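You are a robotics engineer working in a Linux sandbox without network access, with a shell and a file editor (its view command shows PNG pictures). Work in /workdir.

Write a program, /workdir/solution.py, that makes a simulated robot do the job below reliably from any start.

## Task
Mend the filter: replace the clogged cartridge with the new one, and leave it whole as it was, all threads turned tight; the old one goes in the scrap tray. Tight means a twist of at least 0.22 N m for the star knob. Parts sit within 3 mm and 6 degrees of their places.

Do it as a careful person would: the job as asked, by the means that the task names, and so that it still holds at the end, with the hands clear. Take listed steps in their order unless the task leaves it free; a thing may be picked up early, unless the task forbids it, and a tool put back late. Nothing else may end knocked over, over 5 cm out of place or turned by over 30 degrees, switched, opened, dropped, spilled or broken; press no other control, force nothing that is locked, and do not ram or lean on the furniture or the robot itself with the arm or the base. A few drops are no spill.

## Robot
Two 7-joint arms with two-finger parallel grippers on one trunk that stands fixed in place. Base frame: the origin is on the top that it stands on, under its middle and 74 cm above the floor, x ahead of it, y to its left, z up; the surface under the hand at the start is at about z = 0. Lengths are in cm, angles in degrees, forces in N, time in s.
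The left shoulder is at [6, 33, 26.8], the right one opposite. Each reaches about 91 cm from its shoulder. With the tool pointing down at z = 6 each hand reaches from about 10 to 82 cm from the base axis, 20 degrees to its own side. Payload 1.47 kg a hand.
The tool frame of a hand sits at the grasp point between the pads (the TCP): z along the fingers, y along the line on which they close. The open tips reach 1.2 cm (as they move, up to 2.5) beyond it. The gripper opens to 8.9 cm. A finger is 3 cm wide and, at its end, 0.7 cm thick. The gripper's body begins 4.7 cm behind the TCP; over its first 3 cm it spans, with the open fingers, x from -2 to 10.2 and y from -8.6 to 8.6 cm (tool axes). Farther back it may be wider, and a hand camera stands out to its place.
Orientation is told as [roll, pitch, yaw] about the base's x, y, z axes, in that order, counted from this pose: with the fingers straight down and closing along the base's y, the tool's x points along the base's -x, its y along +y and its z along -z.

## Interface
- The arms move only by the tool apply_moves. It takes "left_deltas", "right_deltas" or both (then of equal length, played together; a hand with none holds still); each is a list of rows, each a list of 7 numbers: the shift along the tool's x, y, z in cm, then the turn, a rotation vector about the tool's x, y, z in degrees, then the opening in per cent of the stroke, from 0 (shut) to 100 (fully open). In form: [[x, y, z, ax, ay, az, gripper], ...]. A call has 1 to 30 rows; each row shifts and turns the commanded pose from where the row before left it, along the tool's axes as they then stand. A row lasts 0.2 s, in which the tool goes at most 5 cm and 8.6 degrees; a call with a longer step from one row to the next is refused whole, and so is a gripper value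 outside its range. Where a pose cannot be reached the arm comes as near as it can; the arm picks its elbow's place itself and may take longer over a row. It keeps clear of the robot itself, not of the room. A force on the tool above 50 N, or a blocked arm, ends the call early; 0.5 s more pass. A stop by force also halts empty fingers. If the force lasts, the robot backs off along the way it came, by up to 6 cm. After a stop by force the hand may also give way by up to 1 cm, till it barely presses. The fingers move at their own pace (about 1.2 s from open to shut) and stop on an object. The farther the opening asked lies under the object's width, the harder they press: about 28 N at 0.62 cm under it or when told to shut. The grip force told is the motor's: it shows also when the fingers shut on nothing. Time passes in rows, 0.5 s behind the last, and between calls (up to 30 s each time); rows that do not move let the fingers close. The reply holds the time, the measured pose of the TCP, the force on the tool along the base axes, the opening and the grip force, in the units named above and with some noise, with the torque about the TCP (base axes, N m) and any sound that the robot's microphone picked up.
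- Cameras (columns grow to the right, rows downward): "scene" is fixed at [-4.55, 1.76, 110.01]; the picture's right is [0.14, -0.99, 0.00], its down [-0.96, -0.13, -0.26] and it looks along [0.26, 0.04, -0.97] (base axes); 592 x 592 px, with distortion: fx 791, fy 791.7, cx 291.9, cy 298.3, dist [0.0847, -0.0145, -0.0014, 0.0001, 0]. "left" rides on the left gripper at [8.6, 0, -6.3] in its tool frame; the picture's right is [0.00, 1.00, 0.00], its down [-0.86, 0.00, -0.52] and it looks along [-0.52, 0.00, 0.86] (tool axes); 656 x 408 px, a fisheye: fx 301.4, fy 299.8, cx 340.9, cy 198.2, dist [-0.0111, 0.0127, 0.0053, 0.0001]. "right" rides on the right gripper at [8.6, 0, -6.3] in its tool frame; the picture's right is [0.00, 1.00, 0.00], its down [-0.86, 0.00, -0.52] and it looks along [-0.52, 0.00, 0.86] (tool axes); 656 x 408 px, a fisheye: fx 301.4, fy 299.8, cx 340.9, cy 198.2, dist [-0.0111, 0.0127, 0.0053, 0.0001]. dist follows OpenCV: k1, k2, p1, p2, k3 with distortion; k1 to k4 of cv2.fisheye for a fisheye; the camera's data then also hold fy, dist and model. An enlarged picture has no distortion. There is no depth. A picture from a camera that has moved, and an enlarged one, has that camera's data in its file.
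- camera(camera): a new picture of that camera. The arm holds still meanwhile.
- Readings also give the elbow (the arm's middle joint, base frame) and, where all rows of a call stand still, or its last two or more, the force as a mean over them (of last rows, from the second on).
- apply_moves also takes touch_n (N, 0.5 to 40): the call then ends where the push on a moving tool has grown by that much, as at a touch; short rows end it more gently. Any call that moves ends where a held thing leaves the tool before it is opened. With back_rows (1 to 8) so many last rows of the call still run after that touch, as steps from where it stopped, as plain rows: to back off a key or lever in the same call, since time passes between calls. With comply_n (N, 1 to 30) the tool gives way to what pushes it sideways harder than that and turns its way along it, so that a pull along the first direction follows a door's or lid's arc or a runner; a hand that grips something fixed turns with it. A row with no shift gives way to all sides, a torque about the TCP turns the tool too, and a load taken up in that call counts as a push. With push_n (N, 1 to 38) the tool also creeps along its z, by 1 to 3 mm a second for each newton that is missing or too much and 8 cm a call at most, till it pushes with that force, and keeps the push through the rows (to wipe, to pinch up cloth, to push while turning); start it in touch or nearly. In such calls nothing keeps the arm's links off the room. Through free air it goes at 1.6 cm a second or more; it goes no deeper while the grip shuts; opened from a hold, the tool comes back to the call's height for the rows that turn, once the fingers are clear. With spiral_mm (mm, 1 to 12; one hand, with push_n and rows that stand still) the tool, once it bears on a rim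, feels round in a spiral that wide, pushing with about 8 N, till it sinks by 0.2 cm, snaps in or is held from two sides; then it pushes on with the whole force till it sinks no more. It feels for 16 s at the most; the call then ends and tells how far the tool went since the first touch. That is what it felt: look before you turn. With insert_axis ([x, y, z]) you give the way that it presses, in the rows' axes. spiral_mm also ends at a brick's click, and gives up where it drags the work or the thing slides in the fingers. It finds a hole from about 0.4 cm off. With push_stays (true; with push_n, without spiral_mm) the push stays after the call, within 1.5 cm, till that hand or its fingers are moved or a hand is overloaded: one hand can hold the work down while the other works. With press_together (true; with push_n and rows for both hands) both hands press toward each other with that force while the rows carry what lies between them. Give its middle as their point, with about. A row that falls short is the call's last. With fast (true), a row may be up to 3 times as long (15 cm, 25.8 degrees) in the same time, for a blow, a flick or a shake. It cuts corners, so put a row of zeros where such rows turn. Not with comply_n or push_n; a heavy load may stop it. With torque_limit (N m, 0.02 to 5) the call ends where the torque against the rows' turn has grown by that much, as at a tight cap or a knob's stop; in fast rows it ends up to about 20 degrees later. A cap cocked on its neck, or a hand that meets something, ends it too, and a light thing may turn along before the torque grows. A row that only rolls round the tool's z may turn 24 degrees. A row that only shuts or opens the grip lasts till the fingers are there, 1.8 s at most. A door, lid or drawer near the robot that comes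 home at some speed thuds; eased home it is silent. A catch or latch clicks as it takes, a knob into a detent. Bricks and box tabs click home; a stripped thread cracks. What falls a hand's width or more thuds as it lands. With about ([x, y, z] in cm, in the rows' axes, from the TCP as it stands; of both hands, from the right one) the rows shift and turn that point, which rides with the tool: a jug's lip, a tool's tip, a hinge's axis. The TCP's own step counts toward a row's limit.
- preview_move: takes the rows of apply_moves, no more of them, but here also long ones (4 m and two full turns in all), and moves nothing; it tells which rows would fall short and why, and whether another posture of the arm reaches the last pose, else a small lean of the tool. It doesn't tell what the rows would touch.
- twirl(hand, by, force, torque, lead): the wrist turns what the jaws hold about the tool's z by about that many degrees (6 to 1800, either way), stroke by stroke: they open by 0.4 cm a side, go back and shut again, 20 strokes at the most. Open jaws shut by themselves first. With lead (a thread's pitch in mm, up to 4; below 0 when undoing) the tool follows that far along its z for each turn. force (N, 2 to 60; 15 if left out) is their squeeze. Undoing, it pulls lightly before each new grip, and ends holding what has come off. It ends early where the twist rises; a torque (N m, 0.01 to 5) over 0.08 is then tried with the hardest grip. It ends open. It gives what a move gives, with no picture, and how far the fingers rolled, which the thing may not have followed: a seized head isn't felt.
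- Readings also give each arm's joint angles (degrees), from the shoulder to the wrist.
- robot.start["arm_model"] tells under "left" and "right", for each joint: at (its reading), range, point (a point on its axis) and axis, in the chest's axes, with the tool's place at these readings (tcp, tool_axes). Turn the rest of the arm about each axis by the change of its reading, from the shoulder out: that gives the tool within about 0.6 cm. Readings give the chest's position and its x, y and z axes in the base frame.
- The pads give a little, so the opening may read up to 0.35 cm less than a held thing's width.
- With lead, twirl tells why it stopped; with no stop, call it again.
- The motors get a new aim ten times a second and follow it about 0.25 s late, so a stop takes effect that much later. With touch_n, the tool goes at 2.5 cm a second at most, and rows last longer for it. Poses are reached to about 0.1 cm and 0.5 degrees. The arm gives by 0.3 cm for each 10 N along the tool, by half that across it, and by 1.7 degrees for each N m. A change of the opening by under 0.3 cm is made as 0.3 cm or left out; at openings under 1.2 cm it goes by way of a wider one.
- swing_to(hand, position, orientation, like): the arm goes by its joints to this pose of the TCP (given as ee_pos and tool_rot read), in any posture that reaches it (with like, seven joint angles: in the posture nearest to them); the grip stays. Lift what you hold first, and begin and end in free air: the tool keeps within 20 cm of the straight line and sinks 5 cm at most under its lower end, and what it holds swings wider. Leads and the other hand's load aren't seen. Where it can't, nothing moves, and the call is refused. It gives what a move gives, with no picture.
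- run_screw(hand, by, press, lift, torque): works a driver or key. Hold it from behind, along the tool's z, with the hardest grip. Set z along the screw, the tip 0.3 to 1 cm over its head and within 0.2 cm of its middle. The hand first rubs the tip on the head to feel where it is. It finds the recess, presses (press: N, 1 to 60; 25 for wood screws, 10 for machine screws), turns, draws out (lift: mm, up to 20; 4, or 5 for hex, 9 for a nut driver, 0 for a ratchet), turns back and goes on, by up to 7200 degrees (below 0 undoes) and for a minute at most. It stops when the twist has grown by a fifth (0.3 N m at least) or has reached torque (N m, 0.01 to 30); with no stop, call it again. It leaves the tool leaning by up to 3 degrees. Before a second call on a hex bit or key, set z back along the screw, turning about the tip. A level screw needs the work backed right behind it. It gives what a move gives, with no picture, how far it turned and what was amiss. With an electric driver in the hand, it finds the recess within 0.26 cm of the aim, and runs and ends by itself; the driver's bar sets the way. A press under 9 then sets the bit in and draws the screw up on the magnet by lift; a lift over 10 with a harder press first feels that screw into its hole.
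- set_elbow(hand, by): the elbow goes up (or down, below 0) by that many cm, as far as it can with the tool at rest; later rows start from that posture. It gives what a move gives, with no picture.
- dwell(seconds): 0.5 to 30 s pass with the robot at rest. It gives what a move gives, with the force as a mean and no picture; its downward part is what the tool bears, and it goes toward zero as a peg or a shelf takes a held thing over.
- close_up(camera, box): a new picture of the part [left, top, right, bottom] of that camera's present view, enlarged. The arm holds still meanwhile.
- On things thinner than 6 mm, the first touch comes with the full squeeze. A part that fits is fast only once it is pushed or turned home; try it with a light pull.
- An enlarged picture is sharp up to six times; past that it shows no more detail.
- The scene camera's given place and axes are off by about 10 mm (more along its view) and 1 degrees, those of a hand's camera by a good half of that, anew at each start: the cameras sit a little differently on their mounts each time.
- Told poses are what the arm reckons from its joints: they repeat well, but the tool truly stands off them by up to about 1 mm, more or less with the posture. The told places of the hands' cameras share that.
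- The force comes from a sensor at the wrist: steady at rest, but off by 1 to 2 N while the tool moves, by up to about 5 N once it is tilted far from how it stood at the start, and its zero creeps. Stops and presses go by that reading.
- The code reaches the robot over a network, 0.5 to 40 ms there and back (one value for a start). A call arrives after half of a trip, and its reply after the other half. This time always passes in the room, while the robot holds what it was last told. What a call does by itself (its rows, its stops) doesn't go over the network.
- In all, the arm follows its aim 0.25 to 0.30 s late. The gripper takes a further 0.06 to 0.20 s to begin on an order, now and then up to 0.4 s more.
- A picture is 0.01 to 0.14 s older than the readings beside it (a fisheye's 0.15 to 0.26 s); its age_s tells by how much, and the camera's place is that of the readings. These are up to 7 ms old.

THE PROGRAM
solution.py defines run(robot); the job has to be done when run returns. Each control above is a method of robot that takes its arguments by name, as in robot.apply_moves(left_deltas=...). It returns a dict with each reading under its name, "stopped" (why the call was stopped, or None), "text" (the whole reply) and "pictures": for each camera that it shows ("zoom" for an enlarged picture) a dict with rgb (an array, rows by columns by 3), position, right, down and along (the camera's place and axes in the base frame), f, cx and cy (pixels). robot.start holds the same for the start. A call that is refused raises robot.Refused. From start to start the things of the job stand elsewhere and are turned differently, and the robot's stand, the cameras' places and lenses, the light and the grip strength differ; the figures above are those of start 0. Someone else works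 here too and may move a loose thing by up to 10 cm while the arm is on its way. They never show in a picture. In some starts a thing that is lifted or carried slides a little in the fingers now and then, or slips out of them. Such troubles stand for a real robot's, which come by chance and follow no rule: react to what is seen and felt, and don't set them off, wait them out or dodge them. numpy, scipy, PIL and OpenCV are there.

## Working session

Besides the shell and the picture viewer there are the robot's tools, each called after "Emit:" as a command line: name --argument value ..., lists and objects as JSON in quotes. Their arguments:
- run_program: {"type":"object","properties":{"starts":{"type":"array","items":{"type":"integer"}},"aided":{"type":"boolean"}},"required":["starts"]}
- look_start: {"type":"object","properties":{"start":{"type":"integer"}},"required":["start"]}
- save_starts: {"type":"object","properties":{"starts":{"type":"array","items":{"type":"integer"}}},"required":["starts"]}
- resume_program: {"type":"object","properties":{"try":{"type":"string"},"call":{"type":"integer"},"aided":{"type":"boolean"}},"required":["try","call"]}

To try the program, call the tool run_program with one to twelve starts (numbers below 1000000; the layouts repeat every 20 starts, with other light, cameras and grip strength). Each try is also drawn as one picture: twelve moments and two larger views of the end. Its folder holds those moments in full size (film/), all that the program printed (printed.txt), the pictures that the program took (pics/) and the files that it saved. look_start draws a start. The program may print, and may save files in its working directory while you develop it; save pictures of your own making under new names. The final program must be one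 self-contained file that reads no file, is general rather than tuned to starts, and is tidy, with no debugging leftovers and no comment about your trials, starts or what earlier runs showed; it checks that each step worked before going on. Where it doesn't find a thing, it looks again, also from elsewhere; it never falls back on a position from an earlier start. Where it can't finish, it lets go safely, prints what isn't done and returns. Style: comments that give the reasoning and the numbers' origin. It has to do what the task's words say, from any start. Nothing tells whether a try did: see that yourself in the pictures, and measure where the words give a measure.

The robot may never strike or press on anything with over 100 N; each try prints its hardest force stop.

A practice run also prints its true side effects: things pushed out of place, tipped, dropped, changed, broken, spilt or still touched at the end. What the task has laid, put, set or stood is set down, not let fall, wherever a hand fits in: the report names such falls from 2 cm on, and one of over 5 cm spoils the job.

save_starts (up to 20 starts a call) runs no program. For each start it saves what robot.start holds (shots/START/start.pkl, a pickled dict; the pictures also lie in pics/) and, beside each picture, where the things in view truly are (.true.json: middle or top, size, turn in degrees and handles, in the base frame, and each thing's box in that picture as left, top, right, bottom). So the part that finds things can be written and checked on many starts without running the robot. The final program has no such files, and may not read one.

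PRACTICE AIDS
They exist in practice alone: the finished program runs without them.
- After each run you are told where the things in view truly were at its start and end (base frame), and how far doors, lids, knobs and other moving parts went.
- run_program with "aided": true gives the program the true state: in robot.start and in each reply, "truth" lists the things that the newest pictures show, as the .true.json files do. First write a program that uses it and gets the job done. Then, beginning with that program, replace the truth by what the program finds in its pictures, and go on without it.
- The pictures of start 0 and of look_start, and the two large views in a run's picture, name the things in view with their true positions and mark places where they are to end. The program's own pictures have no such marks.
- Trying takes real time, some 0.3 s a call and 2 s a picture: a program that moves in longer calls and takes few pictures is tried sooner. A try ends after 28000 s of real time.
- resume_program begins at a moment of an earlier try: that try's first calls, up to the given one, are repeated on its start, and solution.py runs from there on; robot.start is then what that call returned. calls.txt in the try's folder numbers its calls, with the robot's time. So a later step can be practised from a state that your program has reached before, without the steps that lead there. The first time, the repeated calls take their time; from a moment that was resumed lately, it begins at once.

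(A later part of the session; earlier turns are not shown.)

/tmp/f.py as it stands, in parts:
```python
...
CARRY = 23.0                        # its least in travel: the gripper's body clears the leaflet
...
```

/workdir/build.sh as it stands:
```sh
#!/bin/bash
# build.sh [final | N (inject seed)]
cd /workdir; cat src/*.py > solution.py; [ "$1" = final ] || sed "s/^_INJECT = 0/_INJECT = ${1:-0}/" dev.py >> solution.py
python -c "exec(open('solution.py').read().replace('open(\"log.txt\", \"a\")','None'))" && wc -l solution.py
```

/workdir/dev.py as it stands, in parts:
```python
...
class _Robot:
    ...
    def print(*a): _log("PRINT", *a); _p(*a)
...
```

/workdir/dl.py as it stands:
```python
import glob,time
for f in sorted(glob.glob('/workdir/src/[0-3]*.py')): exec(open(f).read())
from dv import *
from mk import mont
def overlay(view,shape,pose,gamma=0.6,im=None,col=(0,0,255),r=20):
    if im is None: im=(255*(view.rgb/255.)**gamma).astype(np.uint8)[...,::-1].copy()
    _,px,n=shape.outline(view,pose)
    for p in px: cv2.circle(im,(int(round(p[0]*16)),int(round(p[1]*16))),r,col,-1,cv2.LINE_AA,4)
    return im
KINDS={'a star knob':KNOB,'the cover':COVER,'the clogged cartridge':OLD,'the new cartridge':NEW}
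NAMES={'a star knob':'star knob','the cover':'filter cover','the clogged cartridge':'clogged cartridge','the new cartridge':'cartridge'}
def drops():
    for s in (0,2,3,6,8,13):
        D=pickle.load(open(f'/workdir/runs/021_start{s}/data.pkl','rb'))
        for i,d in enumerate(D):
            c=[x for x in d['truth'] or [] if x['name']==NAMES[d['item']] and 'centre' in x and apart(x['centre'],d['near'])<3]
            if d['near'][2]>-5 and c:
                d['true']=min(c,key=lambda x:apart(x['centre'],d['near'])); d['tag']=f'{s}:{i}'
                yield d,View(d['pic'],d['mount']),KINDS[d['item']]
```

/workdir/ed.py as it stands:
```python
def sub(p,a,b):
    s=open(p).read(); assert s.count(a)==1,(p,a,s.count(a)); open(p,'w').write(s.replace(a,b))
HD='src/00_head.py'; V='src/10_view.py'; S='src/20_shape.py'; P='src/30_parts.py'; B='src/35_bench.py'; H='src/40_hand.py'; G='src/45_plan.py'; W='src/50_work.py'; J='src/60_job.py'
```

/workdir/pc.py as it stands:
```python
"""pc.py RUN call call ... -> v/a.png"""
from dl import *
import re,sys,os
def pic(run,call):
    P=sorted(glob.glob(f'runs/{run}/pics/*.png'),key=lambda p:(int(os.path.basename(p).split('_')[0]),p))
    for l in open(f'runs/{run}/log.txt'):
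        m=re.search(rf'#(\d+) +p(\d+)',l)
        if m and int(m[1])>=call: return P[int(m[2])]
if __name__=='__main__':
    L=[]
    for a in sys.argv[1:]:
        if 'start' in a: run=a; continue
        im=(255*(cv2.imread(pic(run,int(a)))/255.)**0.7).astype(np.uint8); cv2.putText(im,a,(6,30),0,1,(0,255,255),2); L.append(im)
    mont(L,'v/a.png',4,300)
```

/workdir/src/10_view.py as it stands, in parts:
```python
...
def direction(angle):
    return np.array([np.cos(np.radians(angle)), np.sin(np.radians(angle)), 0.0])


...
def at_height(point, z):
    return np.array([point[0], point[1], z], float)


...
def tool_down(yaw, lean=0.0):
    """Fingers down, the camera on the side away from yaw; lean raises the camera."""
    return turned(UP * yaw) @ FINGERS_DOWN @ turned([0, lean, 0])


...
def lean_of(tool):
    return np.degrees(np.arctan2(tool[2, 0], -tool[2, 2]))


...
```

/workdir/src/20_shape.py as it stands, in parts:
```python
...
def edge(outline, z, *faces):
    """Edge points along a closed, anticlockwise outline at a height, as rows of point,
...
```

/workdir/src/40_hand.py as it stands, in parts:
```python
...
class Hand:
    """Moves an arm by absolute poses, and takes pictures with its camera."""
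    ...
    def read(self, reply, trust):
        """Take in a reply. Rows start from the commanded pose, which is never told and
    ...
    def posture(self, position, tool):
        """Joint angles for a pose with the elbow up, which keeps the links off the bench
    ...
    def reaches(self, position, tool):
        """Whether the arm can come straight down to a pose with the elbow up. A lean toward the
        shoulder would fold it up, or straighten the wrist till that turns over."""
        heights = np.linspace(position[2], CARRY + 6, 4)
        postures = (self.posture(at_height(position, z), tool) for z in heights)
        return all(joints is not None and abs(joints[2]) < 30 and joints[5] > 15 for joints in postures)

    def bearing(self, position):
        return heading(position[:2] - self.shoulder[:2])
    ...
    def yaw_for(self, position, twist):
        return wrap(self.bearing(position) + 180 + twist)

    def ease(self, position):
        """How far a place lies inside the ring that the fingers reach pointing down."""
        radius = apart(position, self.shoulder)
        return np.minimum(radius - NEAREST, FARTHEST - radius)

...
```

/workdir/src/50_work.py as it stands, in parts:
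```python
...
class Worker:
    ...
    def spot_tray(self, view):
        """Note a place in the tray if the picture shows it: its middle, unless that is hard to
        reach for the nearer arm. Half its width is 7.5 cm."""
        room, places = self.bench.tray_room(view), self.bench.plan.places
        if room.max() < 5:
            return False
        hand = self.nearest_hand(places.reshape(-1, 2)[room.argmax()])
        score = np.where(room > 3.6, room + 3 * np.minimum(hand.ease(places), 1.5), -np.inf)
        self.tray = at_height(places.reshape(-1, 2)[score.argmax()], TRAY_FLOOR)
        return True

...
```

```bash
cd /workdir && python - <<'EOF'
from ed import *
sub(H, '''        """Whether the arm can come straight down to a pose with the elbow up. A lean toward the
        shoulder would fold it up, or straighten the wrist till that turns over."""
        heights = np.linspace(position[2], CARRY + 6, 4)
        postures = (self.posture(at_height(position, z), tool) for z in heights)
        return all(joints is not None and abs(joints[2]) < 30 and joints[5] > 15 for joints in postures)
''', '''        """Whether the arm can come straight down to a pose with the elbow up. A lean toward the
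        shoulder would fold it up, or straighten the wrist till that turns over. With the fingers
        straight down the elbow may go sideways, by 60 degrees at the ring's inner edge."""
        heights, sway = np.linspace(position[2], CARRY + 6, 4), 65 if abs(lean_of(tool)) < 10 else 30
        postures = (self.posture(at_height(position, z), tool) for z in heights)
        return all(joints is not None and abs(joints[2]) < sway and joints[5] > 15 for joints in postures)
''')
sub(W, "room + 3 * np.minimum(hand.ease(places), 1.5)", "room + 3 * np.minimum(hand.ease(places), 3.5)")
EOF
cat > tr1.py <<'EOF'
from pc import *
exec("".join(open(f).read() for f in sorted(glob.glob("src/*.py"))))
st=pickle.load(open(sorted(glob.glob('runs/049_start145/state_*.pkl'))[-1],'rb'))
s=pickle.load(open(glob.glob('shots/*/start.pkl')[0],'rb'))
class R: pass
r=R(); r.start=dict(s); r.start['arm_model']=st['arm']
h=Hand(r,'right')
rads=(12,14,16,17,18.5,19,20,21,22,24,30,40,50,60,64,66,68,70,72,75,78)
print('            ',' '.join(f'{x:4}' for x in rads))
for lean in (0,-15,15,-28,30,-40,45):
  for tw in (0,90,160):
    for z in (2.8,5.9):
        print(f'{lean:3} {tw:3} {z:4}',' '.join('   #' if h.reaches(at_height(p:=h.shoulder+rad*direction(26),z),tool_down(h.yaw_for(p,tw),lean)) else '   .' for rad in rads))
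EOF
python tr1.py
```

```text
               12   14   16   17 18.5   19   20   21   22   24   30   40   50   60   64   66   68   70   72   75   78
  0   0  2.8    .    .    .    .    .    #    #    #    #    #    #    #    #    #    #    #    .    .    .    .    .
  0   0  5.9    .    .    .    .    #    #    #    #    #    #    #    #    #    #    #    #    .    .    .    .    .
  0  90  2.8    .    .    .    .    .    #    #    #    #    #    #    #    #    #    #    #    .    .    .    .    .
  0  90  5.9    .    .    .    .    #    #    #    #    #    #    #    #    #    #    #    #    .    .    .    .    .
  0 160  2.8    .    .    .    .    .    .    .    .    #    #    #    #    #    #    #    #    .    .    .    .    .
  0 160  5.9    .    .    .    .    .    .    .    #    #    #    #    #    #    #    #    #    .    .    .    .    .
-15   0  2.8    .    .    #    #    #    #    #    #    #    #    #    #    #    .    .    .    .    .    .    .    .
-15   0  5.9    .    #    #    #    #    #    #    #    #    #    #    #    #    .    .    .    .    .    .    .    .
-15  90  2.8    .    .    .    .    .    #    #    #    #    #    #    #    #    #    #    #    .    .    .    .    .
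-15  90  5.9    .    .    .    .    #    #    #    #    #    #    #    #    #    #    #    #    .    .    .    .    .
-15 160  2.8    .    .    .    .    .    .    .    .    .    .    .    .    .    #    #    #    #    #    #    .    .
-15 160  5.9    .    .    .    .    .    .    .    .    .    .    .    .    #    #    #    #    #    #    #    .    .
 15   0  2.8    .    .    .    .    .    .    .    .    .    .    .    .    .    #    #    #    #    #    #    .    .
 15   0  5.9    .    .    .    .    .    .    .    .    .    .    .    .    .    #    #    #    #    #    #    .    .
 15  90  2.8    .    .    .    .    .    #    #    #    #    #    #    #    #    #    #    #    .    .    .    .    .
 15  90  5.9    .    .    .    .    #    #    #    #    #    #    #    #    #    #    #    #    .    .    .    .    .
 15 160  2.8    .    .    #    #    #    #    #    #    #    #    #    #    #    #    .    .    .    .    .    .    .
 15 160  5.9    .    #    #    #    #    #    #    #    #    #    #    #    #    #    .    .    .    .    .    .    .
-28   0  2.8    #    #    #    #    #    #    #    #    #    #    #    #    #    .    .    .    .    .    .    .    .
-28   0  5.9    #    #    #    #    #    #    #    #    #    #    #    #    #    .    .    .    .    .    .    .    .
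-28  90  2.8    .    .    #    #    #    #    #    #    #    #    #    #    #    #    #    #    .    .    .    .    .
-28  90  5.9    .    .    #    #    #    #    #    #    #    #    #    #    #    #    #    #    .    .    .    .    .
-28 160  2.8    .    .    .    .    .    .    .    .    .    .    .    .    .    .    .    .    .    #    #    #    #
-28 160  5.9    .    .    .    .    .    .    .    .    .    .    .    .    .    .    .    #    #    #    #    #    #
 30   0  2.8    .    .    .    .    .    .    .    .    .    .    .    .    .    .    .    .    .    .    .    .    #
 30   0  5.9    .    .    .    .    .    .    .    .    .    .    .    .    .    .    .    .    .    .    .    #    #
 30  90  2.8    .    .    #    #    #    #    #    #    #    #    #    #    #    #    #    #    .    .    .    .    .
 30  90  5.9    .    .    #    #    #    #    #    #    #    #    #    #    #    #    #    #    .    .    .    .    .
 30 160  2.8    #    #    #    #    #    #    #    #    #    #    #    #    #    .    .    .    .    .    .    .    .
 30 160  5.9    #    #    #    #    #    #    #    #    #    #    #    #    #    .    .    .    .    .    .    .    .
-40   0  2.8    #    #    #    #    #    #    #    #    #    #    #    #    .    .    .    .    .    .    .    .    .
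-40   0  5.9    #    #    #    #    #    #    #    #    #    #    #    #    .    .    .    .    .    .    .    .    .
-40  90  2.8    #    #    #    #    #    #    #    #    #    #    #    #    #    #    #    #    .    .    .    .    .
-40  90  5.9    #    #    #    #    #    #    #    #    #    #    #    #    #    #    #    #    .    .    .    .    .
-40 160  2.8    .    .    .    .    .    .    .    .    .    .    .    .    .    .    .    .    .    .    .    .    #
-40 160  5.9    .    .    .    .    .    .    .    .    .    .    .    .    .    .    .    .    .    .    .    .    #
 45   0  2.8    .    .    .    .    .    .    .    .    .    .    .    .    .    .    .    .    .    .    .    .    .
 45   0  5.9    .    .    .    .    .    .    .    .    .    .    .    .    .    .    .    .    .    .    .    .    .
 45  90  2.8    #    #    #    #    #    #    #    #    #    #    #    #    #    #    #    #    .    .    .    .    .
 45  90  5.9    #    #    #    #    #    #    #    #    #    #    #    #    #    #    #    #    .    .    .    .    .
 45 160  2.8    .    .    #    #    #    #    #    #    #    #    #    #    .    .    .    .    .    .    .    .    .
 45 160  5.9    #    .    .    #    #    #    #    #    #    #    #    #    .    .    .    .    .    .    .    .    .
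```

```bash
cd /workdir && sed -n '/close_on(new/,/fit_part(cover/p' runs/049_start148/log.txt | cut -c1-170 | head -30; sed -n '/left the tool/,/scrap_old/p' runs/049_start142/log.txt | cut -c1-170 | head -60
```

```text
 851.9 #317 p58    close_on(new, G(left h5.5 turn 180 lean 0)) -> True 
 851.9 #317 p58   fit_load(0, 3.00, 6.50)
 859.4 #320 p58    elbow [32.4, -32.4, 19.8, 144.4, 11.6, 66.9, -45.1]
 860.4 #322 p59     fit_held() -> (P[24.05, 6.96, 17.54] tilt 0.2 spin -90, 0.71) 
 860.4 #322 p59    check_load() -> True held P[-0.08, -0.04, 5.48] tilt 179.8 spin 0 lean 0.2 gap 4.91
 866.6 #324 p59    feel_down(11.98, 0.50) -> False [23.97, 6.85, 11.93] gap 4.91 rolled 
 867.6 #326 p60     fit_held() -> (P[24.02, 6.91, 6.49] tilt 0.1 spin -90, 0.70) 
 867.6 #326 p60    check_load() -> True held P[-0.09, -0.04, 5.47] tilt 179.7 spin 0 lean 0.3 gap 4.91
 867.6 #326 p60    well_held() -> True 
 867.6 #326 p60    lower(S([24.02, 6.98, 3.0] yaw 90 tilt 0), 6.50)
 874.0 #330 p60     feel_down(7.87, 0.20) -> True [23.98, 6.95, 9.75] gap 4.91 rolled 
 875.0 #332 p61      fit_held() -> (P[23.99, 6.95, 4.26] tilt 0.5 spin -90, 0.76) 
 875.0 #332 p61     check_load() -> True held P[-0.07, -0.01, 5.49] tilt 179.6 spin 0 lean 0.3 gap 4.91
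 875.0 #332 p61    lower -> 1.24 
 894.1 #335 p62     fit_held() -> (P[24.09, 6.99, 3.06] tilt 0.2 spin -89, 0.70) 
 894.1 #335 p62    check_load() -> True held P[-0.08, -0.03, 5.44] tilt 179.4 spin -0 lean 0.6 gap 4.91
 894.1 #335 p62   fit_load -> True 
 894.1 #335 p62   let_go()
 899.3 #340 p63    fit_standing(rise=1.00) -> (P[24.04, 7.03, 3.03] tilt 0.0 spin -89, 0.83) 
 899.3 #340 p63   is_seated(new, 0, 3.00) -> True 
 899.3 #340 p63  fit_part(cover, 2.40, 10.90)
 746.6 #219 p42   STOP apply_moves stopped in row 5 (right hand): the held thing left the tool; the commanded pose is now the measured one
 746.6 #219 p42  !! set_aside Slipped 
 749.0 #221 p42  search(cover, [28.9, -3.12, 25.84])
 753.8 #224 p42   elbow [24.2, -21.9, 23.0, 118.3, 8.4, 82.1, -8.0]
 756.0 #228 p44    fit_lying() -> (P[28.81, -3.81, 3.64] tilt 8.5 spin -92, 0.63) TRUE filter off [-0.42, -0.26, -0.47] tilt 12
 756.0 #228 p44   fit_fallen([27.0, -4.4, 8.1], (0, 2.70, 5.00)) -> (P[28.81, -3.81, 3.64] tilt 8.5 spin -92, 0.63) TRUE filter off [-0.42, -0.26, -0.47] tilt 12
 756.0 #228 p44  pick(cover, [28.98, -2.95, 0.0])
 756.0 #228 p44   choose_grasp(cover, [28.98, -2.95, 0.0], ()) -> G(right h10.8 turn 180 lean 0) 
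 789.3 #230 p44   elbow [31.7, -21.5, 20.5, 136.5, 8.1, 64.0, -40.6]
 792.5 #233 p44   feel_down(21.85, 0.50) -> False [27.34, -3.31, 21.83] gap 3.91 rolled 
 793.5 #235 p45   fit_lying() -> (P[29.66, -3.4, 4.23] tilt 13.8 spin 87, 0.76) TRUE filter off [-0.09, -0.09, 0.03] tilt 12
 807.3 #241 p45    feel_down(14.72, 0.20) -> True [27.16, -3.34, 14.86] gap 3.91 rolled 
 815.3 #248 p45   close_on(cover, G(right h10.8 turn 180 lean 0)) -> True 
 815.3 #248 p45  set_aside()
 816.3 #250 p46    fit_held() -> (P[27.29, -3.44, 6.17] tilt 1.9 spin 89, 0.47) 
 818.1 #252 p47    fit_held() -> (P[26.99, -3.17, 6.74] tilt 1.0 spin 82, 0.48) 
 818.1 #252 p47   check_load() -> False held P[0.22, 0.03, 10.72] tilt 179.1 spin -0 lean -0.9 gap 2.73
 818.1 #252 p47   free_spot((), ()) -> S([25.0, -51.0, 0.0] yaw 137 tilt 0) 
 831.4 #259 p49    fit_held() -> (P[25.22, -51.3, 11.76] tilt 2.0 spin -48, 0.48) 
 833.2 #261 p50    fit_held() -> (P[25.21, -51.29, 11.68] tilt 2.1 spin -48, 0.48) 
 833.2 #261 p50   check_load() -> False held P[0.22, 0.03, 10.72] tilt 179.1 spin -0 lean -0.9 gap 2.73
 840.4 #263 p50   feel_down(13.73, 0.50) -> False [25.09, -50.94, 13.75] gap 2.73 rolled 
 840.4 #263 p50   set_down(S([25.0, -51.0, 0.0] yaw 137 tilt 0))
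 841.5 #265 p51     fit_held() -> (P[25.3, -51.08, 2.46] tilt 1.4 spin -50, 0.43) 
 843.1 #267 p52     fit_held() -> (P[25.34, -51.12, 2.43] tilt 1.8 spin -50, 0.40) 
 843.1 #267 p52    check_load() -> False held P[0.22, 0.03, 10.72] tilt 179.1 spin -0 lean -0.9 gap 2.73
 843.1 #267 p52    lower(S([25.0, -51.0, 0.0] yaw 137 tilt 0), 2.00)
 851.3 #272 p52     feel_down(10.13, 0.20) -> True [24.97, -50.98, 11.75] gap 2.73 rolled 
 852.3 #274 p53      fit_held() -> (P[25.14, -50.82, 0.39] tilt 1.8 spin -49, 0.42) 
 853.9 #276 p54      fit_held() -> (P[25.13, -50.88, 0.41] tilt 1.1 spin -50, 0.39) 
 853.9 #276 p54     check_load() -> False held P[0.22, 0.03, 10.72] tilt 179.1 spin -0 lean -0.9 gap 2.73
 853.9 #276 p54    lower -> 1.00 
 853.9 #276 p54    let_go()
 860.2 #281 p55    fit_standing(rise=0.00) -> (P[24.3, -52.07, 0.0] tilt 0.0 spin -46, 0.73) 
 860.2 #281 p55   set_down -> True 
 860.2 #281 p55  set_aside -> True 
 860.2 #281 p55  scrap_old()
```

```bash
cd /workdir && ./build.sh
```

```text
1950 solution.py
```

Emit:
run_program --starts '[145,150,151,152,153,154,155,156,157,158,159,160]' --aided true

```text
start 145: the program ran to its end; ended at 1494 s after 507 calls; force stops 0; side effects: none; picture: runs/050_start145/film.png
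truly, at the start (base frame, cm): cartridge middle [17.3, 10.7, 3.2], turned 130.0 degrees; filter cover middle [29.0, 2.0, 7.7], turned -90.0 degrees; star knob middle [29.0, 8.2, 12.0], turned -90.0 degrees; star knob middle [29.0, -4.2, 12.0], turned -90.0 degrees; clogged cartridge middle [29.0, 2.0, 6.2], turned -90.0 degrees; scrap tray top [22.2, -25.7, 0.4], turned -67.0 degrees; leaflet middle [54.1, 2.2, 13.3], turned -105.0 degrees; scrap tray middle [22.2, -25.7, 1.5], turned -67.0 degrees
truly, at the end (base frame, cm): cartridge middle [29.0, 2.0, 6.2], turned 140.0 degrees; filter cover middle [29.0, 2.0, 7.6], turned -90.0 degrees; star knob middle [29.0, 8.2, 12.0], turned 44.0 degrees; clogged cartridge middle [24.2, -20.0, 3.6], turned -113.0 degrees; scrap tray top [22.2, -25.7, 0.4], turned -67.0 degrees

start 150: the program ran to its end; ended at 1507 s after 497 calls; force stops 0; side effects: none; picture: runs/050_start150/film.png
truly, at the start (base frame, cm): cartridge middle [35.8, 15.0, 3.2], turned 106.0 degrees; filter cover middle [29.0, 2.0, 7.7], turned -90.0 degrees; star knob middle [29.0, 8.2, 12.0], turned -90.0 degrees; star knob middle [29.0, -4.2, 12.0], turned -90.0 degrees; clogged cartridge middle [29.0, 2.0, 6.2], turned -90.0 degrees; scrap tray top [31.7, -26.2, 0.4], turned -110.0 degrees; leaflet middle [59.1, -1.4, 13.3], turned -97.0 degrees; scrap tray middle [31.7, -26.2, 1.5], turned -110.0 degrees
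truly, at the end (base frame, cm): cartridge middle [29.0, 1.9, 6.2], turned 34.0 degrees; filter cover middle [29.0, 1.9, 7.6], turned -90.0 degrees; star knob middle [29.0, 8.2, 12.0], turned 49.0 degrees; star knob middle [29.0, -4.2, 12.0], turned 65.0 degrees; clogged cartridge middle [32.1, -25.0, 3.6], turned -133.0 degrees; scrap tray top [31.7, -26.2, 0.4], turned -110.0 degrees

start 151: the program ran to its end; ended at 1548 s after 529 calls; force stops 0; side effects: none; picture: runs/050_start151/film.png
truly, at the start (base frame, cm): cartridge middle [18.9, 21.5, 3.2], turned 49.0 degrees; filter cover middle [29.0, 7.0, 7.7], turned -90.0 degrees; star knob middle [29.0, 13.2, 12.0], turned -90.0 degrees; star knob middle [29.0, 0.8, 12.0], turned -90.0 degrees; clogged cartridge middle [29.0, 7.0, 6.2], turned -90.0 degrees; scrap tray top [29.3, -17.8, 0.4], turned -96.0 degrees; leaflet middle [49.5, 19.7, 13.3], turned -99.0 degrees; scrap tray middle [29.3, -17.8, 1.5], turned -96.0 degrees
truly, at the end (base frame, cm): cartridge middle [29.0, 7.0, 6.2], turned 7.0 degrees; filter cover middle [29.0, 7.0, 7.7], turned -90.0 degrees; star knob middle [29.0, 13.2, 12.0], turned 64.0 degrees; star knob middle [29.0, 0.8, 12.0], turned 59.0 degrees; clogged cartridge middle [29.1, -16.8, 3.6], turned -120.0 degrees; scrap tray top [29.3, -17.8, 0.4], turned -96.0 degrees; white strainer block middle [25.5, -85.5, 0.7], turned -90.0 degrees

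start 152: the program ran to its end; ended at 1524 s after 510 calls; force stops 0; side effects: none; picture: runs/050_start152/film.png
truly, at the start (base frame, cm): cartridge middle [24.9, 25.0, 3.2], turned -70.0 degrees; filter cover middle [29.0, 2.0, 7.7], turned -90.0 degrees; star knob middle [29.0, 8.2, 12.0], turned -90.0 degrees; star knob middle [29.0, -4.2, 12.0], turned -90.0 degrees; clogged cartridge middle [29.0, 2.0, 6.2], turned -90.0 degrees; scrap tray top [28.2, -21.2, 0.4], turned -63.0 degrees; leaflet middle [56.6, 0.9, 13.3], turned -75.0 degrees; scrap tray middle [28.2, -21.2, 1.5], turned -63.0 degrees
truly, at the end (base frame, cm): cartridge middle [29.0, 2.0, 6.2], turned -151.0 degrees; filter cover middle [29.0, 2.0, 7.7], turned -90.0 degrees; star knob middle [29.0, 8.2, 12.0], turned 64.0 degrees; star knob middle [29.0, -4.2, 12.0], turned -136.0 degrees; clogged cartridge middle [28.2, -22.0, 3.6], turned -123.0 degrees; scrap tray top [28.2, -21.2, 0.4], turned -63.0 degrees

start 153: the program ran to its end; ended at 1495 s after 482 calls; force stops 0; side effects: none; picture: runs/050_start153/film.png
truly, at the start (base frame, cm): cartridge middle [33.2, 26.9, 3.2], turned 146.0 degrees; filter cover middle [29.0, 12.0, 7.7], turned -90.0 degrees; star knob middle [29.0, 18.2, 12.0], turned -90.0 degrees; star knob middle [29.0, 5.8, 12.0], turned -90.0 degrees; clogged cartridge middle [29.0, 12.0, 6.2], turned -90.0 degrees; scrap tray top [19.7, -14.3, 0.4], turned -96.0 degrees; leaflet middle [53.5, 4.2, 13.3], turned -94.0 degrees
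truly, at the end (base frame, cm): cartridge middle [29.0, 12.0, 6.2], turned 56.0 degrees; filter cover middle [29.0, 12.0, 7.7], turned -90.0 degrees; star knob middle [29.0, 18.2, 12.0], turned 57.0 degrees; star knob middle [29.0, 5.8, 12.0], turned 63.0 degrees; clogged cartridge middle [18.9, -14.0, 3.6], turned -99.0 degrees; scrap tray top [19.7, -14.3, 0.4], turned -96.0 degrees; white strainer block middle [25.5, -80.5, 0.7], turned -90.0 degrees

start 154: the program ran to its end; ended at 1555 s after 538 calls; force stops 0; side effects: none; picture: runs/050_start154/film.png
truly, at the start (base frame, cm): cartridge middle [22.5, 25.5, 3.2], turned 36.0 degrees; filter cover middle [29.0, 2.0, 7.7], turned -90.0 degrees; star knob middle [29.0, 8.2, 12.0], turned -90.0 degrees; star knob middle [29.0, -4.2, 12.0], turned -90.0 degrees; clogged cartridge middle [29.0, 2.0, 6.2], turned -90.0 degrees; scrap tray top [26.6, -24.1, 0.4], turned -85.0 degrees; leaflet middle [50.3, -1.3, 13.3], turned -86.0 degrees; scrap tray middle [26.6, -24.1, 1.5], turned -85.0 degrees
truly, at the end (base frame, cm): cartridge middle [29.0, 2.0, 6.2], turned -26.0 degrees; filter cover middle [29.0, 2.0, 7.7], turned -90.0 degrees; star knob middle [29.0, 8.2, 12.0], turned 61.0 degrees; star knob middle [29.0, -4.2, 12.0], turned -136.0 degrees; clogged cartridge middle [26.1, -22.9, 3.6], turned -123.0 degrees

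start 155: the program ran to its end; ended at 1516 s after 503 calls; force stops 0; side effects: none; picture: runs/050_start155/film.png
truly, at the start (base frame, cm): cartridge middle [17.6, 15.5, 3.2], turned 103.0 degrees; filter cover middle [29.0, 7.0, 7.7], turned -90.0 degrees; star knob middle [29.0, 13.2, 12.0], turned -90.0 degrees; star knob middle [29.0, 0.8, 12.0], turned -90.0 degrees; clogged cartridge middle [29.0, 7.0, 6.2], turned -90.0 degrees; scrap tray top [25.0, -12.7, 0.4], turned -91.0 degrees; leaflet middle [57.5, -2.6, 13.3], turned -98.0 degrees; scrap tray middle [25.0, -12.7, 1.5], turned -91.0 degrees
truly, at the end (base frame, cm): cartridge middle [29.0, 7.0, 6.2], turned 34.0 degrees; filter cover middle [29.0, 7.0, 7.7], turned -90.0 degrees; star knob middle [29.0, 13.2, 12.0], turned 64.0 degrees; star knob middle [29.0, 0.8, 12.0], turned 56.0 degrees; clogged cartridge middle [25.0, -14.2, 3.6], turned -118.0 degrees; scrap tray top [25.0, -12.7, 0.4], turned -91.0 degrees; white strainer block middle [25.5, -85.5, 0.7], turned -90.0 degrees

start 156: the program ran to its end; ended at 1498 s after 488 calls; force stops 0; side effects: none; picture: runs/050_start156/film.png
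truly, at the start (base frame, cm): cartridge middle [33.1, 22.2, 3.2], turned 134.0 degrees; filter cover middle [29.0, 2.0, 7.7], turned -90.0 degrees; star knob middle [29.0, 8.2, 12.0], turned -90.0 degrees; star knob middle [29.0, -4.2, 12.0], turned -90.0 degrees; clogged cartridge middle [29.0, 2.0, 6.2], turned -90.0 degrees; scrap tray top [26.7, -27.1, 0.4], turned -50.0 degrees; leaflet middle [60.9, 11.3, 13.3], turned -90.0 degrees; scrap tray middle [26.7, -27.1, 1.5], turned -50.0 degrees
truly, at the end (base frame, cm): cartridge middle [29.0, 2.0, 6.2], turned 64.0 degrees; filter cover middle [29.0, 1.9, 7.7], turned -90.0 degrees; star knob middle [29.0, -4.2, 12.0], turned -45.0 degrees; clogged cartridge middle [28.0, -28.2, 3.6], turned -137.0 degrees; scrap tray top [26.7, -27.1, 0.4], turned -50.0 degrees

start 157: the program ran to its end; ended at 1569 s after 512 calls; force stops 0; side effects: none; picture: runs/050_start157/film.png
truly, at the start (base frame, cm): cartridge middle [30.0, 29.1, 3.2], turned 19.0 degrees; filter cover middle [24.0, -3.0, 7.7], turned -90.0 degrees; star knob middle [24.0, 3.2, 12.0], turned -90.0 degrees; star knob middle [24.0, -9.2, 12.0], turned -90.0 degrees; clogged cartridge middle [24.0, -3.0, 6.2], turned -90.0 degrees; scrap tray top [29.5, -31.1, 0.4], turned -111.0 degrees; leaflet middle [46.4, 3.8, 13.3], turned -85.0 degrees; scrap tray middle [29.5, -31.1, 1.5], turned -111.0 degrees
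truly, at the end (base frame, cm): cartridge middle [24.0, -3.0, 6.2], turned -71.0 degrees; filter cover middle [24.0, -3.0, 7.7], turned -90.0 degrees; star knob middle [24.0, 3.2, 12.0], turned -137.0 degrees; star knob middle [24.0, -9.2, 12.0], turned 159.0 degrees; clogged cartridge middle [29.1, -32.1, 3.6], turned -147.0 degrees; scrap tray top [29.5, -31.1, 0.4], turned -111.0 degrees

start 158: the program ran to its end; ended at 1527 s after 518 calls; force stops 0; side effects: none; picture: runs/050_start158/film.png
truly, at the start (base frame, cm): cartridge middle [16.7, 23.1, 3.2], turned -67.0 degrees; filter cover middle [24.0, -8.0, 7.7], turned -90.0 degrees; star knob middle [24.0, -1.8, 12.0], turned -90.0 degrees; star knob middle [24.0, -14.2, 12.0], turned -90.0 degrees; clogged cartridge middle [24.0, -8.0, 6.2], turned -90.0 degrees; scrap tray top [24.7, -32.1, 0.4], turned -97.0 degrees; leaflet middle [58.8, 3.4, 13.3], turned -88.0 degrees; scrap tray middle [24.7, -32.1, 1.5], turned -97.0 degrees
truly, at the end (base frame, cm): cartridge middle [24.0, -8.0, 6.2], turned -115.0 degrees; filter cover middle [24.0, -8.0, 7.7], turned -90.0 degrees; star knob middle [24.0, -1.8, 12.0], turned -115.0 degrees; star knob middle [24.0, -14.2, 12.0], turned -116.0 degrees; clogged cartridge middle [28.2, -33.1, 3.6], turned -149.0 degrees; scrap tray top [24.7, -32.1, 0.4], turned -97.0 degrees

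start 159: the program ran to its end; ended at 1511 s after 492 calls; force stops 0; side effects: none; picture: runs/050_start159/film.png
truly, at the start (base frame, cm): cartridge middle [22.4, 25.1, 3.2], turned -44.0 degrees; filter cover middle [29.0, 2.0, 7.7], turned -90.0 degrees; star knob middle [29.0, 8.2, 12.0], turned -90.0 degrees; star knob middle [29.0, -4.2, 12.0], turned -90.0 degrees; clogged cartridge middle [29.0, 2.0, 6.2], turned -90.0 degrees; scrap tray top [29.0, -21.8, 0.4], turned -83.0 degrees; leaflet middle [55.8, 3.4, 13.3], turned -97.0 degrees; scrap tray middle [29.0, -21.8, 1.5], turned -83.0 degrees
truly, at the end (base frame, cm): cartridge middle [29.0, 2.0, 6.2], turned -34.0 degrees; filter cover middle [29.0, 2.0, 7.7], turned -90.0 degrees; star knob middle [29.0, -4.2, 12.0], turned 49.0 degrees; clogged cartridge middle [29.0, -23.1, 3.6], turned -122.0 degrees; scrap tray top [29.0, -21.8, 0.4], turned -83.0 degrees

start 160: the program ran to its end; ended at 1452 s after 476 calls; force stops 0; side effects: none; picture: runs/050_start160/film.png
truly, at the start (base frame, cm): cartridge middle [34.1, 32.8, 3.2], turned 28.0 degrees; filter cover middle [29.0, 12.0, 7.7], turned -90.0 degrees; star knob middle [29.0, 18.2, 12.0], turned -90.0 degrees; star knob middle [29.0, 5.8, 12.0], turned -90.0 degrees; clogged cartridge middle [29.0, 12.0, 6.2], turned -90.0 degrees; scrap tray top [21.6, -13.9, 0.4], turned -72.0 degrees; leaflet middle [54.5, 0.7, 13.3], turned -73.0 degrees
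truly, at the end (base frame, cm): cartridge middle [29.0, 12.0, 6.2], turned -61.0 degrees; filter cover middle [29.0, 12.0, 7.7], turned -90.0 degrees; star knob middle [29.0, 18.2, 12.0], turned 63.0 degrees; star knob middle [29.0, 5.8, 12.0], turned 65.0 degrees; clogged cartridge middle [21.1, -13.0, 3.6], turned -123.0 degrees; scrap tray top [21.6, -13.9, 0.4], turned -72.0 degrees; white strainer block middle [25.5, -80.5, 0.7], turned -90.0 degrees
```

```bash
cd /workdir; ./ev 050 150 6; for s in 145 156 159; do tail -22 runs/050_start$s/log.txt | grep -E "twirl|is_seated" | cut -c1-200; echo; done
```

```text
== 050_start145 1494.3 #507 p88  END cpu 38.423927885
== 050_start150 1507.0 #497 p86  END cpu 38.112846014
== 050_start151 1548.0 #529 p91  END cpu 42.099346769
 887.8 #334 p63  fit_load -> False 
== 050_start152 1524.4 #510 p88  END cpu 41.808490655
 865.1 #310 p58  STOP apply_moves stopped in row 9 (left hand): the held thing left the tool; the commanded pose is now the measured one
 865.1 #310 p58  SOUND heard: thud
 867.6 #312 p58  search(new, [26.79, 14.52, 23.03])
== 050_start153 1495.2 #482 p84  END cpu 37.589583352
== 050_start154 1554.7 #538 p93  END cpu 41.376814444
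 890.7 #337 p64  fit_load -> False 
== 050_start155 1516.1 #503 p91  END cpu 40.754946325
 820.5 #300 p60  search(new, [17.66, 15.62, 3.2])
== 050_start156 1498.1 #488 p84  END cpu 37.280111212
== 050_start157 1568.9 #512 p90  END cpu 38.770639003
== 050_start158 1527.3 #518 p93  END cpu 40.391162064
 888.8 #328 p64  fit_load -> False 
== 050_start159 1510.7 #492 p86  END cpu 38.640535859
== 050_start160 1452.2 #476 p84  END cpu 37.088170281
1307.5 #469 p83   twirl(1800, 0.35) ->  [28.97, 8.23, 13.73] gap 5.04 rolled 1020.0
1372.4 #470 p83   twirl(1800, 0.35) ->  [29.01, 8.21, 13.45] gap 5.04 rolled 900.0
1410.2 #471 p83   twirl(1800, 0.35) -> the twist at the wrist rose to the torque asked for [29.03, 8.09, 13.29] gap 4.96 rolled 289.0
1412.6 #474 p84   is_seated(first, -1, 10.50) -> True 
1454.6 #486 p85   twirl(180, 0.45) -> the twist at the wrist rose to the torque asked for [29.04, -4.21, 13.25] gap 4.96 rolled 121.0
1456.9 #489 p86   is_seated(second, 1, 10.50) -> True 
1486.5 #502 p87   twirl(180, 0.45) -> the twist at the wrist rose to the torque asked for [29.02, 8.36, 13.32] gap 4.88 rolled 1.0
1488.8 #505 p88   is_seated(first, -1, 10.50) -> True 

1385.4 #443 p79   twirl(1800, 0.35) ->  [29.03, -4.15, 13.56] gap 4.96 rolled 900.0
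1411.3 #444 p79   twirl(1800, 0.35) -> the twist at the wrist rose to the torque asked for [29.02, -4.21, 13.51] gap 4.87 rolled 132.0
1413.7 #447 p80   is_seated(first, -1, 10.50) -> True 
1457.4 #466 p81   twirl(180, 0.45) -> the twist at the wrist rose to the torque asked for [29.03, 8.22, 13.37] gap 4.96 rolled 1.0
1459.7 #469 p82   is_seated(second, 1, 10.50) -> True 
1490.4 #483 p83   twirl(180, 0.45) -> the twist at the wrist rose to the torque asked for [29.0, -4.23, 13.43] gap 4.96 rolled 21.0
1492.8 #486 p84   is_seated(first, -1, 10.50) -> True 

1326.1 #449 p81   twirl(1800, 0.35) ->  [29.01, -4.23, 13.65] gap 5.05 rolled 1020.0
1393.3 #450 p81   twirl(1800, 0.35) ->  [28.99, -4.22, 13.26] gap 4.99 rolled 900.0
1431.0 #451 p81   twirl(1800, 0.35) -> the twist at the wrist rose to the torque asked for [29.01, -4.22, 13.21] gap 4.99 rolled 257.0
1433.3 #454 p82   is_seated(first, -1, 10.50) -> True 
1470.1 #470 p83   twirl(180, 0.45) -> the twist at the wrist rose to the torque asked for [29.03, 8.27, 13.33] gap 4.96 rolled 73.0
1472.5 #473 p84   is_seated(second, 1, 10.50) -> True 
1503.0 #487 p85   twirl(180, 0.45) -> the twist at the wrist rose to the torque asked for [29.0, -4.22, 13.27] gap 4.96 rolled 20.0
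1505.3 #490 p86   is_seated(first, -1, 10.50) -> True 
```

Emit:
run_program --starts '[161,162,163,164,165,166,167,168,169,170,171,172]' --aided true

```text
start 161: the program ran to its end; ended at 1481 s after 502 calls; force stops 0; side effects: none; picture: runs/051_start161/film.png
truly, at the start (base frame, cm): cartridge middle [23.1, -16.8, 3.2], turned 68.0 degrees; filter cover middle [53.0, -6.0, 7.7], turned 0.0 degrees; star knob middle [46.8, -6.0, 12.0], turned 0.0 degrees; star knob middle [59.2, -6.0, 12.0], turned 0.0 degrees; clogged cartridge middle [53.0, -6.0, 6.2], turned 0.0 degrees; scrap tray top [73.2, -16.0, 0.4], turned -26.0 degrees; leaflet middle [59.2, 23.1, 13.3], turned 18.0 degrees
truly, at the end (base frame, cm): cartridge middle [53.0, -6.0, 6.2], turned 30.0 degrees; filter cover middle [53.0, -6.0, 7.7], turned 0.0 degrees; star knob middle [46.8, -6.0, 12.0], turned 130.0 degrees; star knob middle [59.2, -6.0, 12.0], turned 171.0 degrees; clogged cartridge middle [67.9, -16.9, 3.6], turned -6.0 degrees; scrap tray top [73.2, -16.0, 0.4], turned -26.0 degrees

start 162: the program ran to its end; ended at 1530 s after 633 calls; force stops 0; side effects: none; picture: runs/051_start162/film.png
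truly, at the start (base frame, cm): cartridge middle [23.3, 11.6, 3.2], turned -44.0 degrees; filter cover middle [29.0, -3.0, 7.7], turned -90.0 degrees; star knob middle [29.0, 3.2, 12.0], turned -90.0 degrees; star knob middle [29.0, -9.2, 12.0], turned -90.0 degrees; clogged cartridge middle [29.0, -3.0, 6.2], turned -90.0 degrees; scrap tray top [33.7, -29.1, 0.4], turned -92.0 degrees; scrap tray middle [33.7, -29.1, 1.5], turned -92.0 degrees; leaflet middle [59.2, -13.3, 13.3], turned -98.0 degrees
truly, at the end (base frame, cm): cartridge middle [23.3, 11.6, 3.2], turned -44.0 degrees; filter cover middle [53.0, -48.3, 3.6], turned 73.0 degrees; star knob middle [40.9, 5.7, 1.5], turned -131.0 degrees; star knob middle [36.1, 12.9, 1.5], turned -117.0 degrees; scrap tray top [33.8, -28.8, 0.4], turned -93.0 degrees
Stopped: the cover will not go in its place. Not done: take the cover off; put the clogged cartridge in the tray; seat the new cartridge; put the cover on; screw the second knob on; screw the first knob on; turn both knobs tight.

start 163: the program ran to its end; ended at 1650 s after 602 calls; force stops 0; side effects: none; picture: runs/051_start163/film.png
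truly, at the start (base frame, cm): cartridge middle [36.2, 16.7, 3.2], turned 149.0 degrees; filter cover middle [24.0, 7.0, 7.7], turned -90.0 degrees; star knob middle [24.0, 13.2, 12.0], turned -90.0 degrees; star knob middle [24.0, 0.8, 12.0], turned -90.0 degrees; clogged cartridge middle [24.0, 7.0, 6.2], turned -90.0 degrees; scrap tray top [19.9, -18.3, 0.4], turned -101.0 degrees; leaflet middle [56.8, 10.9, 13.3], turned -84.0 degrees; scrap tray middle [19.9, -18.3, 1.5], turned -101.0 degrees
truly, at the end (base frame, cm): cartridge middle [24.0, 7.0, 6.2], turned 79.0 degrees; filter cover middle [24.1, 7.0, 7.7], turned 90.0 degrees; star knob middle [24.0, 13.2, 12.0], turned 80.0 degrees; star knob middle [24.0, 0.8, 12.0], turned 44.0 degrees; clogged cartridge middle [21.1, -16.9, 3.6], turned -103.0 degrees; scrap tray top [19.9, -18.3, 0.4], turned -101.0 degrees; white strainer block middle [20.5, -85.5, 0.7], turned -90.0 degrees

start 164: the program ran to its end; ended at 1462 s after 479 calls; force stops 0; side effects: none; picture: runs/051_start164/film.png
truly, at the start (base frame, cm): cartridge middle [37.0, 27.9, 3.2], turned -174.0 degrees; filter cover middle [29.0, 12.0, 7.7], turned -90.0 degrees; star knob middle [29.0, 18.2, 12.0], turned -90.0 degrees; star knob middle [29.0, 5.8, 12.0], turned -90.0 degrees; clogged cartridge middle [29.0, 12.0, 6.2], turned -90.0 degrees; scrap tray top [20.6, -15.0, 0.4], turned -84.0 degrees; leaflet middle [58.3, 17.3, 13.3], turned -107.0 degrees; scrap tray middle [20.6, -15.0, 1.5], turned -84.0 degrees
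truly, at the end (base frame, cm): cartridge middle [29.0, 12.0, 6.2], turned 96.0 degrees; filter cover middle [29.0, 11.9, 7.7], turned -90.0 degrees; star knob middle [29.0, 18.2, 12.0], turned 51.0 degrees; star knob middle [29.0, 5.8, 12.0], turned 59.0 degrees; clogged cartridge middle [21.0, -16.0, 3.6], turned -123.0 degrees; scrap tray top [20.6, -15.0, 0.4], turned -84.0 degrees; white strainer block middle [25.5, -80.5, 0.7], turned -90.0 degrees

start 165: the program ran to its end; ended at 1771 s after 632 calls; force stops 0; side effects: none; picture: runs/051_start165/film.png
truly, at the start (base frame, cm): cartridge middle [17.3, 10.7, 3.2], turned 130.0 degrees; filter cover middle [29.0, 2.0, 7.7], turned -90.0 degrees; star knob middle [29.0, 8.2, 12.0], turned -90.0 degrees; star knob middle [29.0, -4.2, 12.0], turned -90.0 degrees; clogged cartridge middle [29.0, 2.0, 6.2], turned -90.0 degrees; scrap tray top [22.2, -25.7, 0.4], turned -67.0 degrees; leaflet middle [54.1, 2.2, 13.3], turned -105.0 degrees; scrap tray middle [22.2, -25.7, 1.5], turned -67.0 degrees
truly, at the end (base frame, cm): cartridge middle [29.0, 2.0, 6.2], turned 140.0 degrees; filter cover middle [29.0, 2.0, 7.7], turned -90.0 degrees; star knob middle [29.0, 8.2, 12.0], turned 56.0 degrees; star knob middle [29.0, -4.2, 12.0], turned -117.0 degrees; clogged cartridge middle [24.0, -20.0, 3.6], turned -114.0 degrees; scrap tray top [22.2, -25.7, 0.4], turned -67.0 degrees

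start 166: the program ran to its end; ended at 1553 s after 526 calls; force stops 0; side effects: none; picture: runs/051_start166/film.png
truly, at the start (base frame, cm): cartridge middle [23.3, 28.2, 3.2], turned -108.0 degrees; filter cover middle [29.0, 12.0, 7.7], turned -90.0 degrees; star knob middle [29.0, 18.2, 12.0], turned -90.0 degrees; star knob middle [29.0, 5.8, 12.0], turned -90.0 degrees; clogged cartridge middle [29.0, 12.0, 6.2], turned -90.0 degrees; scrap tray top [17.3, -15.0, 0.4], turned -74.0 degrees; leaflet middle [56.2, 1.3, 13.3], turned -98.0 degrees
truly, at the end (base frame, cm): cartridge middle [29.0, 12.0, 6.2], turned 177.0 degrees; filter cover middle [29.0, 12.0, 7.7], turned -90.0 degrees; star knob middle [29.0, 18.2, 12.0], turned 44.0 degrees; star knob middle [29.0, 5.8, 12.0], turned 68.0 degrees; clogged cartridge middle [17.1, -14.0, 3.6], turned -90.0 degrees; scrap tray top [17.3, -15.0, 0.4], turned -74.0 degrees; white strainer block middle [25.5, -80.5, 0.7], turned -90.0 degrees

start 167: the program ran to its end; ended at 1620 s after 540 calls; force stops 0; side effects: none; picture: runs/051_start167/film.png
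truly, at the start (base frame, cm): cartridge middle [24.0, 44.7, 3.2], turned -17.0 degrees; filter cover middle [29.0, 12.0, 7.7], turned -90.0 degrees; star knob middle [29.0, 18.2, 12.0], turned -90.0 degrees; star knob middle [29.0, 5.8, 12.0], turned -90.0 degrees; clogged cartridge middle [29.0, 12.0, 6.2], turned -90.0 degrees; scrap tray top [30.3, -7.6, 0.4], turned -87.0 degrees; scrap tray middle [30.3, -7.6, 1.5], turned -87.0 degrees; leaflet middle [61.4, 21.0, 13.3], turned -85.0 degrees
truly, at the end (base frame, cm): cartridge middle [29.0, 12.0, 6.2], turned -146.0 degrees; filter cover middle [29.0, 11.9, 7.6], turned -90.0 degrees; star knob middle [29.0, 18.2, 12.0], turned -2.0 degrees; star knob middle [29.0, 5.8, 12.0], turned 47.0 degrees; clogged cartridge middle [30.1, -9.0, 3.6], turned -110.0 degrees; scrap tray top [30.3, -7.6, 0.4], turned -87.0 degrees; white strainer block middle [25.5, -80.5, 0.7], turned -90.0 degrees

start 168: the program ran to its end; ended at 1479 s after 478 calls; force stops 0; side effects: none; picture: runs/051_start168/film.png
truly, at the start (base frame, cm): cartridge middle [29.8, 33.4, 3.2], turned -90.0 degrees; filter cover middle [24.0, 7.0, 7.7], turned -90.0 degrees; star knob middle [24.0, 13.2, 12.0], turned -90.0 degrees; star knob middle [24.0, 0.8, 12.0], turned -90.0 degrees; clogged cartridge middle [24.0, 7.0, 6.2], turned -90.0 degrees; scrap tray top [24.7, -20.9, 0.4], turned -121.0 degrees; leaflet middle [59.4, -3.3, 13.3], turned -91.0 degrees; scrap tray middle [24.7, -20.9, 1.5], turned -121.0 degrees
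truly, at the end (base frame, cm): cartridge middle [24.0, 6.9, 6.2], turned -180.0 degrees; filter cover middle [24.0, 7.0, 7.7], turned -90.0 degrees; star knob middle [24.0, 13.2, 12.0], turned 32.0 degrees; star knob middle [24.0, 0.8, 12.0], turned 77.0 degrees; clogged cartridge middle [24.9, -21.0, 3.6], turned -117.0 degrees; scrap tray top [24.7, -20.9, 0.4], turned -121.0 degrees; white strainer block middle [20.5, -85.5, 0.7], turned -90.0 degrees

start 169: the program ran to its end; ended at 1847 s after 663 calls; force stops 0; side effects: none; picture: runs/051_start169/film.png
truly, at the start (base frame, cm): cartridge middle [32.4, 34.8, 3.2], turned -7.0 degrees; filter cover middle [29.0, 7.0, 7.7], turned -90.0 degrees; star knob middle [29.0, 13.2, 12.0], turned -90.0 degrees; star knob middle [29.0, 0.8, 12.0], turned -90.0 degrees; clogged cartridge middle [29.0, 7.0, 6.2], turned -90.0 degrees; scrap tray top [24.5, -20.5, 0.4], turned -121.0 degrees; leaflet middle [57.8, 4.5, 13.3], turned -95.0 degrees; scrap tray middle [24.5, -20.5, 1.5], turned -121.0 degrees
truly, at the end (base frame, cm): cartridge middle [29.0, 7.0, 6.2], turned -97.0 degrees; filter cover middle [29.0, 7.0, 7.7], turned -90.0 degrees; star knob middle [29.0, 13.2, 12.0], turned -117.0 degrees; star knob middle [29.0, 0.8, 12.0], turned 12.0 degrees; clogged cartridge middle [24.0, -19.9, 3.6], turned -115.0 degrees; scrap tray top [24.5, -20.5, 0.4], turned -121.0 degrees; white strainer block middle [25.5, -85.5, 0.7], turned -90.0 degrees

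start 170: the program ran to its end; ended at 1520 s after 488 calls; force stops 0; side effects: none; picture: runs/051_start170/film.png
truly, at the start (base frame, cm): cartridge middle [35.8, 15.0, 3.2], turned 106.0 degrees; filter cover middle [29.0, 2.0, 7.7], turned -90.0 degrees; star knob middle [29.0, 8.2, 12.0], turned -90.0 degrees; star knob middle [29.0, -4.2, 12.0], turned -90.0 degrees; clogged cartridge middle [29.0, 2.0, 6.2], turned -90.0 degrees; scrap tray top [31.7, -26.2, 0.4], turned -110.0 degrees; scrap tray middle [31.7, -26.2, 1.5], turned -110.0 degrees; leaflet middle [59.1, -1.4, 13.3], turned -97.0 degrees
truly, at the end (base frame, cm): cartridge middle [29.0, 2.0, 6.2], turned 56.0 degrees; filter cover middle [29.0, 1.9, 7.7], turned -90.0 degrees; star knob middle [29.0, 8.2, 12.0], turned 37.0 degrees; star knob middle [29.0, -4.2, 12.0], turned 72.0 degrees; clogged cartridge middle [32.0, -25.8, 3.6], turned -137.0 degrees; scrap tray top [31.7, -26.2, 0.4], turned -110.0 degrees

start 171: the program ran to its end; ended at 1550 s after 535 calls; force stops 0; side effects: none; picture: runs/051_start171/film.png
truly, at the start (base frame, cm): cartridge middle [18.9, 21.5, 3.2], turned 49.0 degrees; filter cover middle [29.0, 7.0, 7.7], turned -90.0 degrees; star knob middle [29.0, 13.2, 12.0], turned -90.0 degrees; star knob middle [29.0, 0.8, 12.0], turned -90.0 degrees; clogged cartridge middle [29.0, 7.0, 6.2], turned -90.0 degrees; scrap tray top [29.3, -17.8, 0.4], turned -96.0 degrees; scrap tray middle [29.3, -17.8, 1.5], turned -96.0 degrees; leaflet middle [49.5, 19.7, 13.3], turned -99.0 degrees
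truly, at the end (base frame, cm): cartridge middle [29.0, 7.0, 6.2], turned 6.0 degrees; filter cover middle [29.0, 7.0, 7.7], turned -90.0 degrees; star knob middle [29.0, 13.2, 12.0], turned 36.0 degrees; star knob middle [29.0, 0.8, 12.0], turned 77.0 degrees; clogged cartridge middle [29.1, -16.8, 3.6], turned -120.0 degrees; scrap tray top [29.3, -17.8, 0.4], turned -96.0 degrees; white strainer block middle [25.5, -85.5, 0.7], turned -90.0 degrees

start 172: the program ran to its end; ended at 1466 s after 476 calls; force stops 0; side effects: none; picture: runs/051_start172/film.png
truly, at the start (base frame, cm): cartridge middle [24.9, 25.0, 3.2], turned -70.0 degrees; filter cover middle [29.0, 2.0, 7.7], turned -90.0 degrees; star knob middle [29.0, 8.2, 12.0], turned -90.0 degrees; star knob middle [29.0, -4.2, 12.0], turned -90.0 degrees; clogged cartridge middle [29.0, 2.0, 6.2], turned -90.0 degrees; scrap tray top [28.2, -21.2, 0.4], turned -63.0 degrees; leaflet middle [56.6, 0.9, 13.3], turned -75.0 degrees; scrap tray middle [28.2, -21.2, 1.5], turned -63.0 degrees
truly, at the end (base frame, cm): cartridge middle [29.0, 2.0, 6.2], turned -140.0 degrees; filter cover middle [29.0, 2.0, 7.7], turned -90.0 degrees; star knob middle [29.0, 8.2, 12.0], turned 41.0 degrees; star knob middle [29.0, -4.2, 12.0], turned -113.0 degrees; clogged cartridge middle [27.8, -20.9, 3.6], turned -126.0 degrees; scrap tray top [28.2, -21.2, 0.4], turned -63.0 degrees
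```

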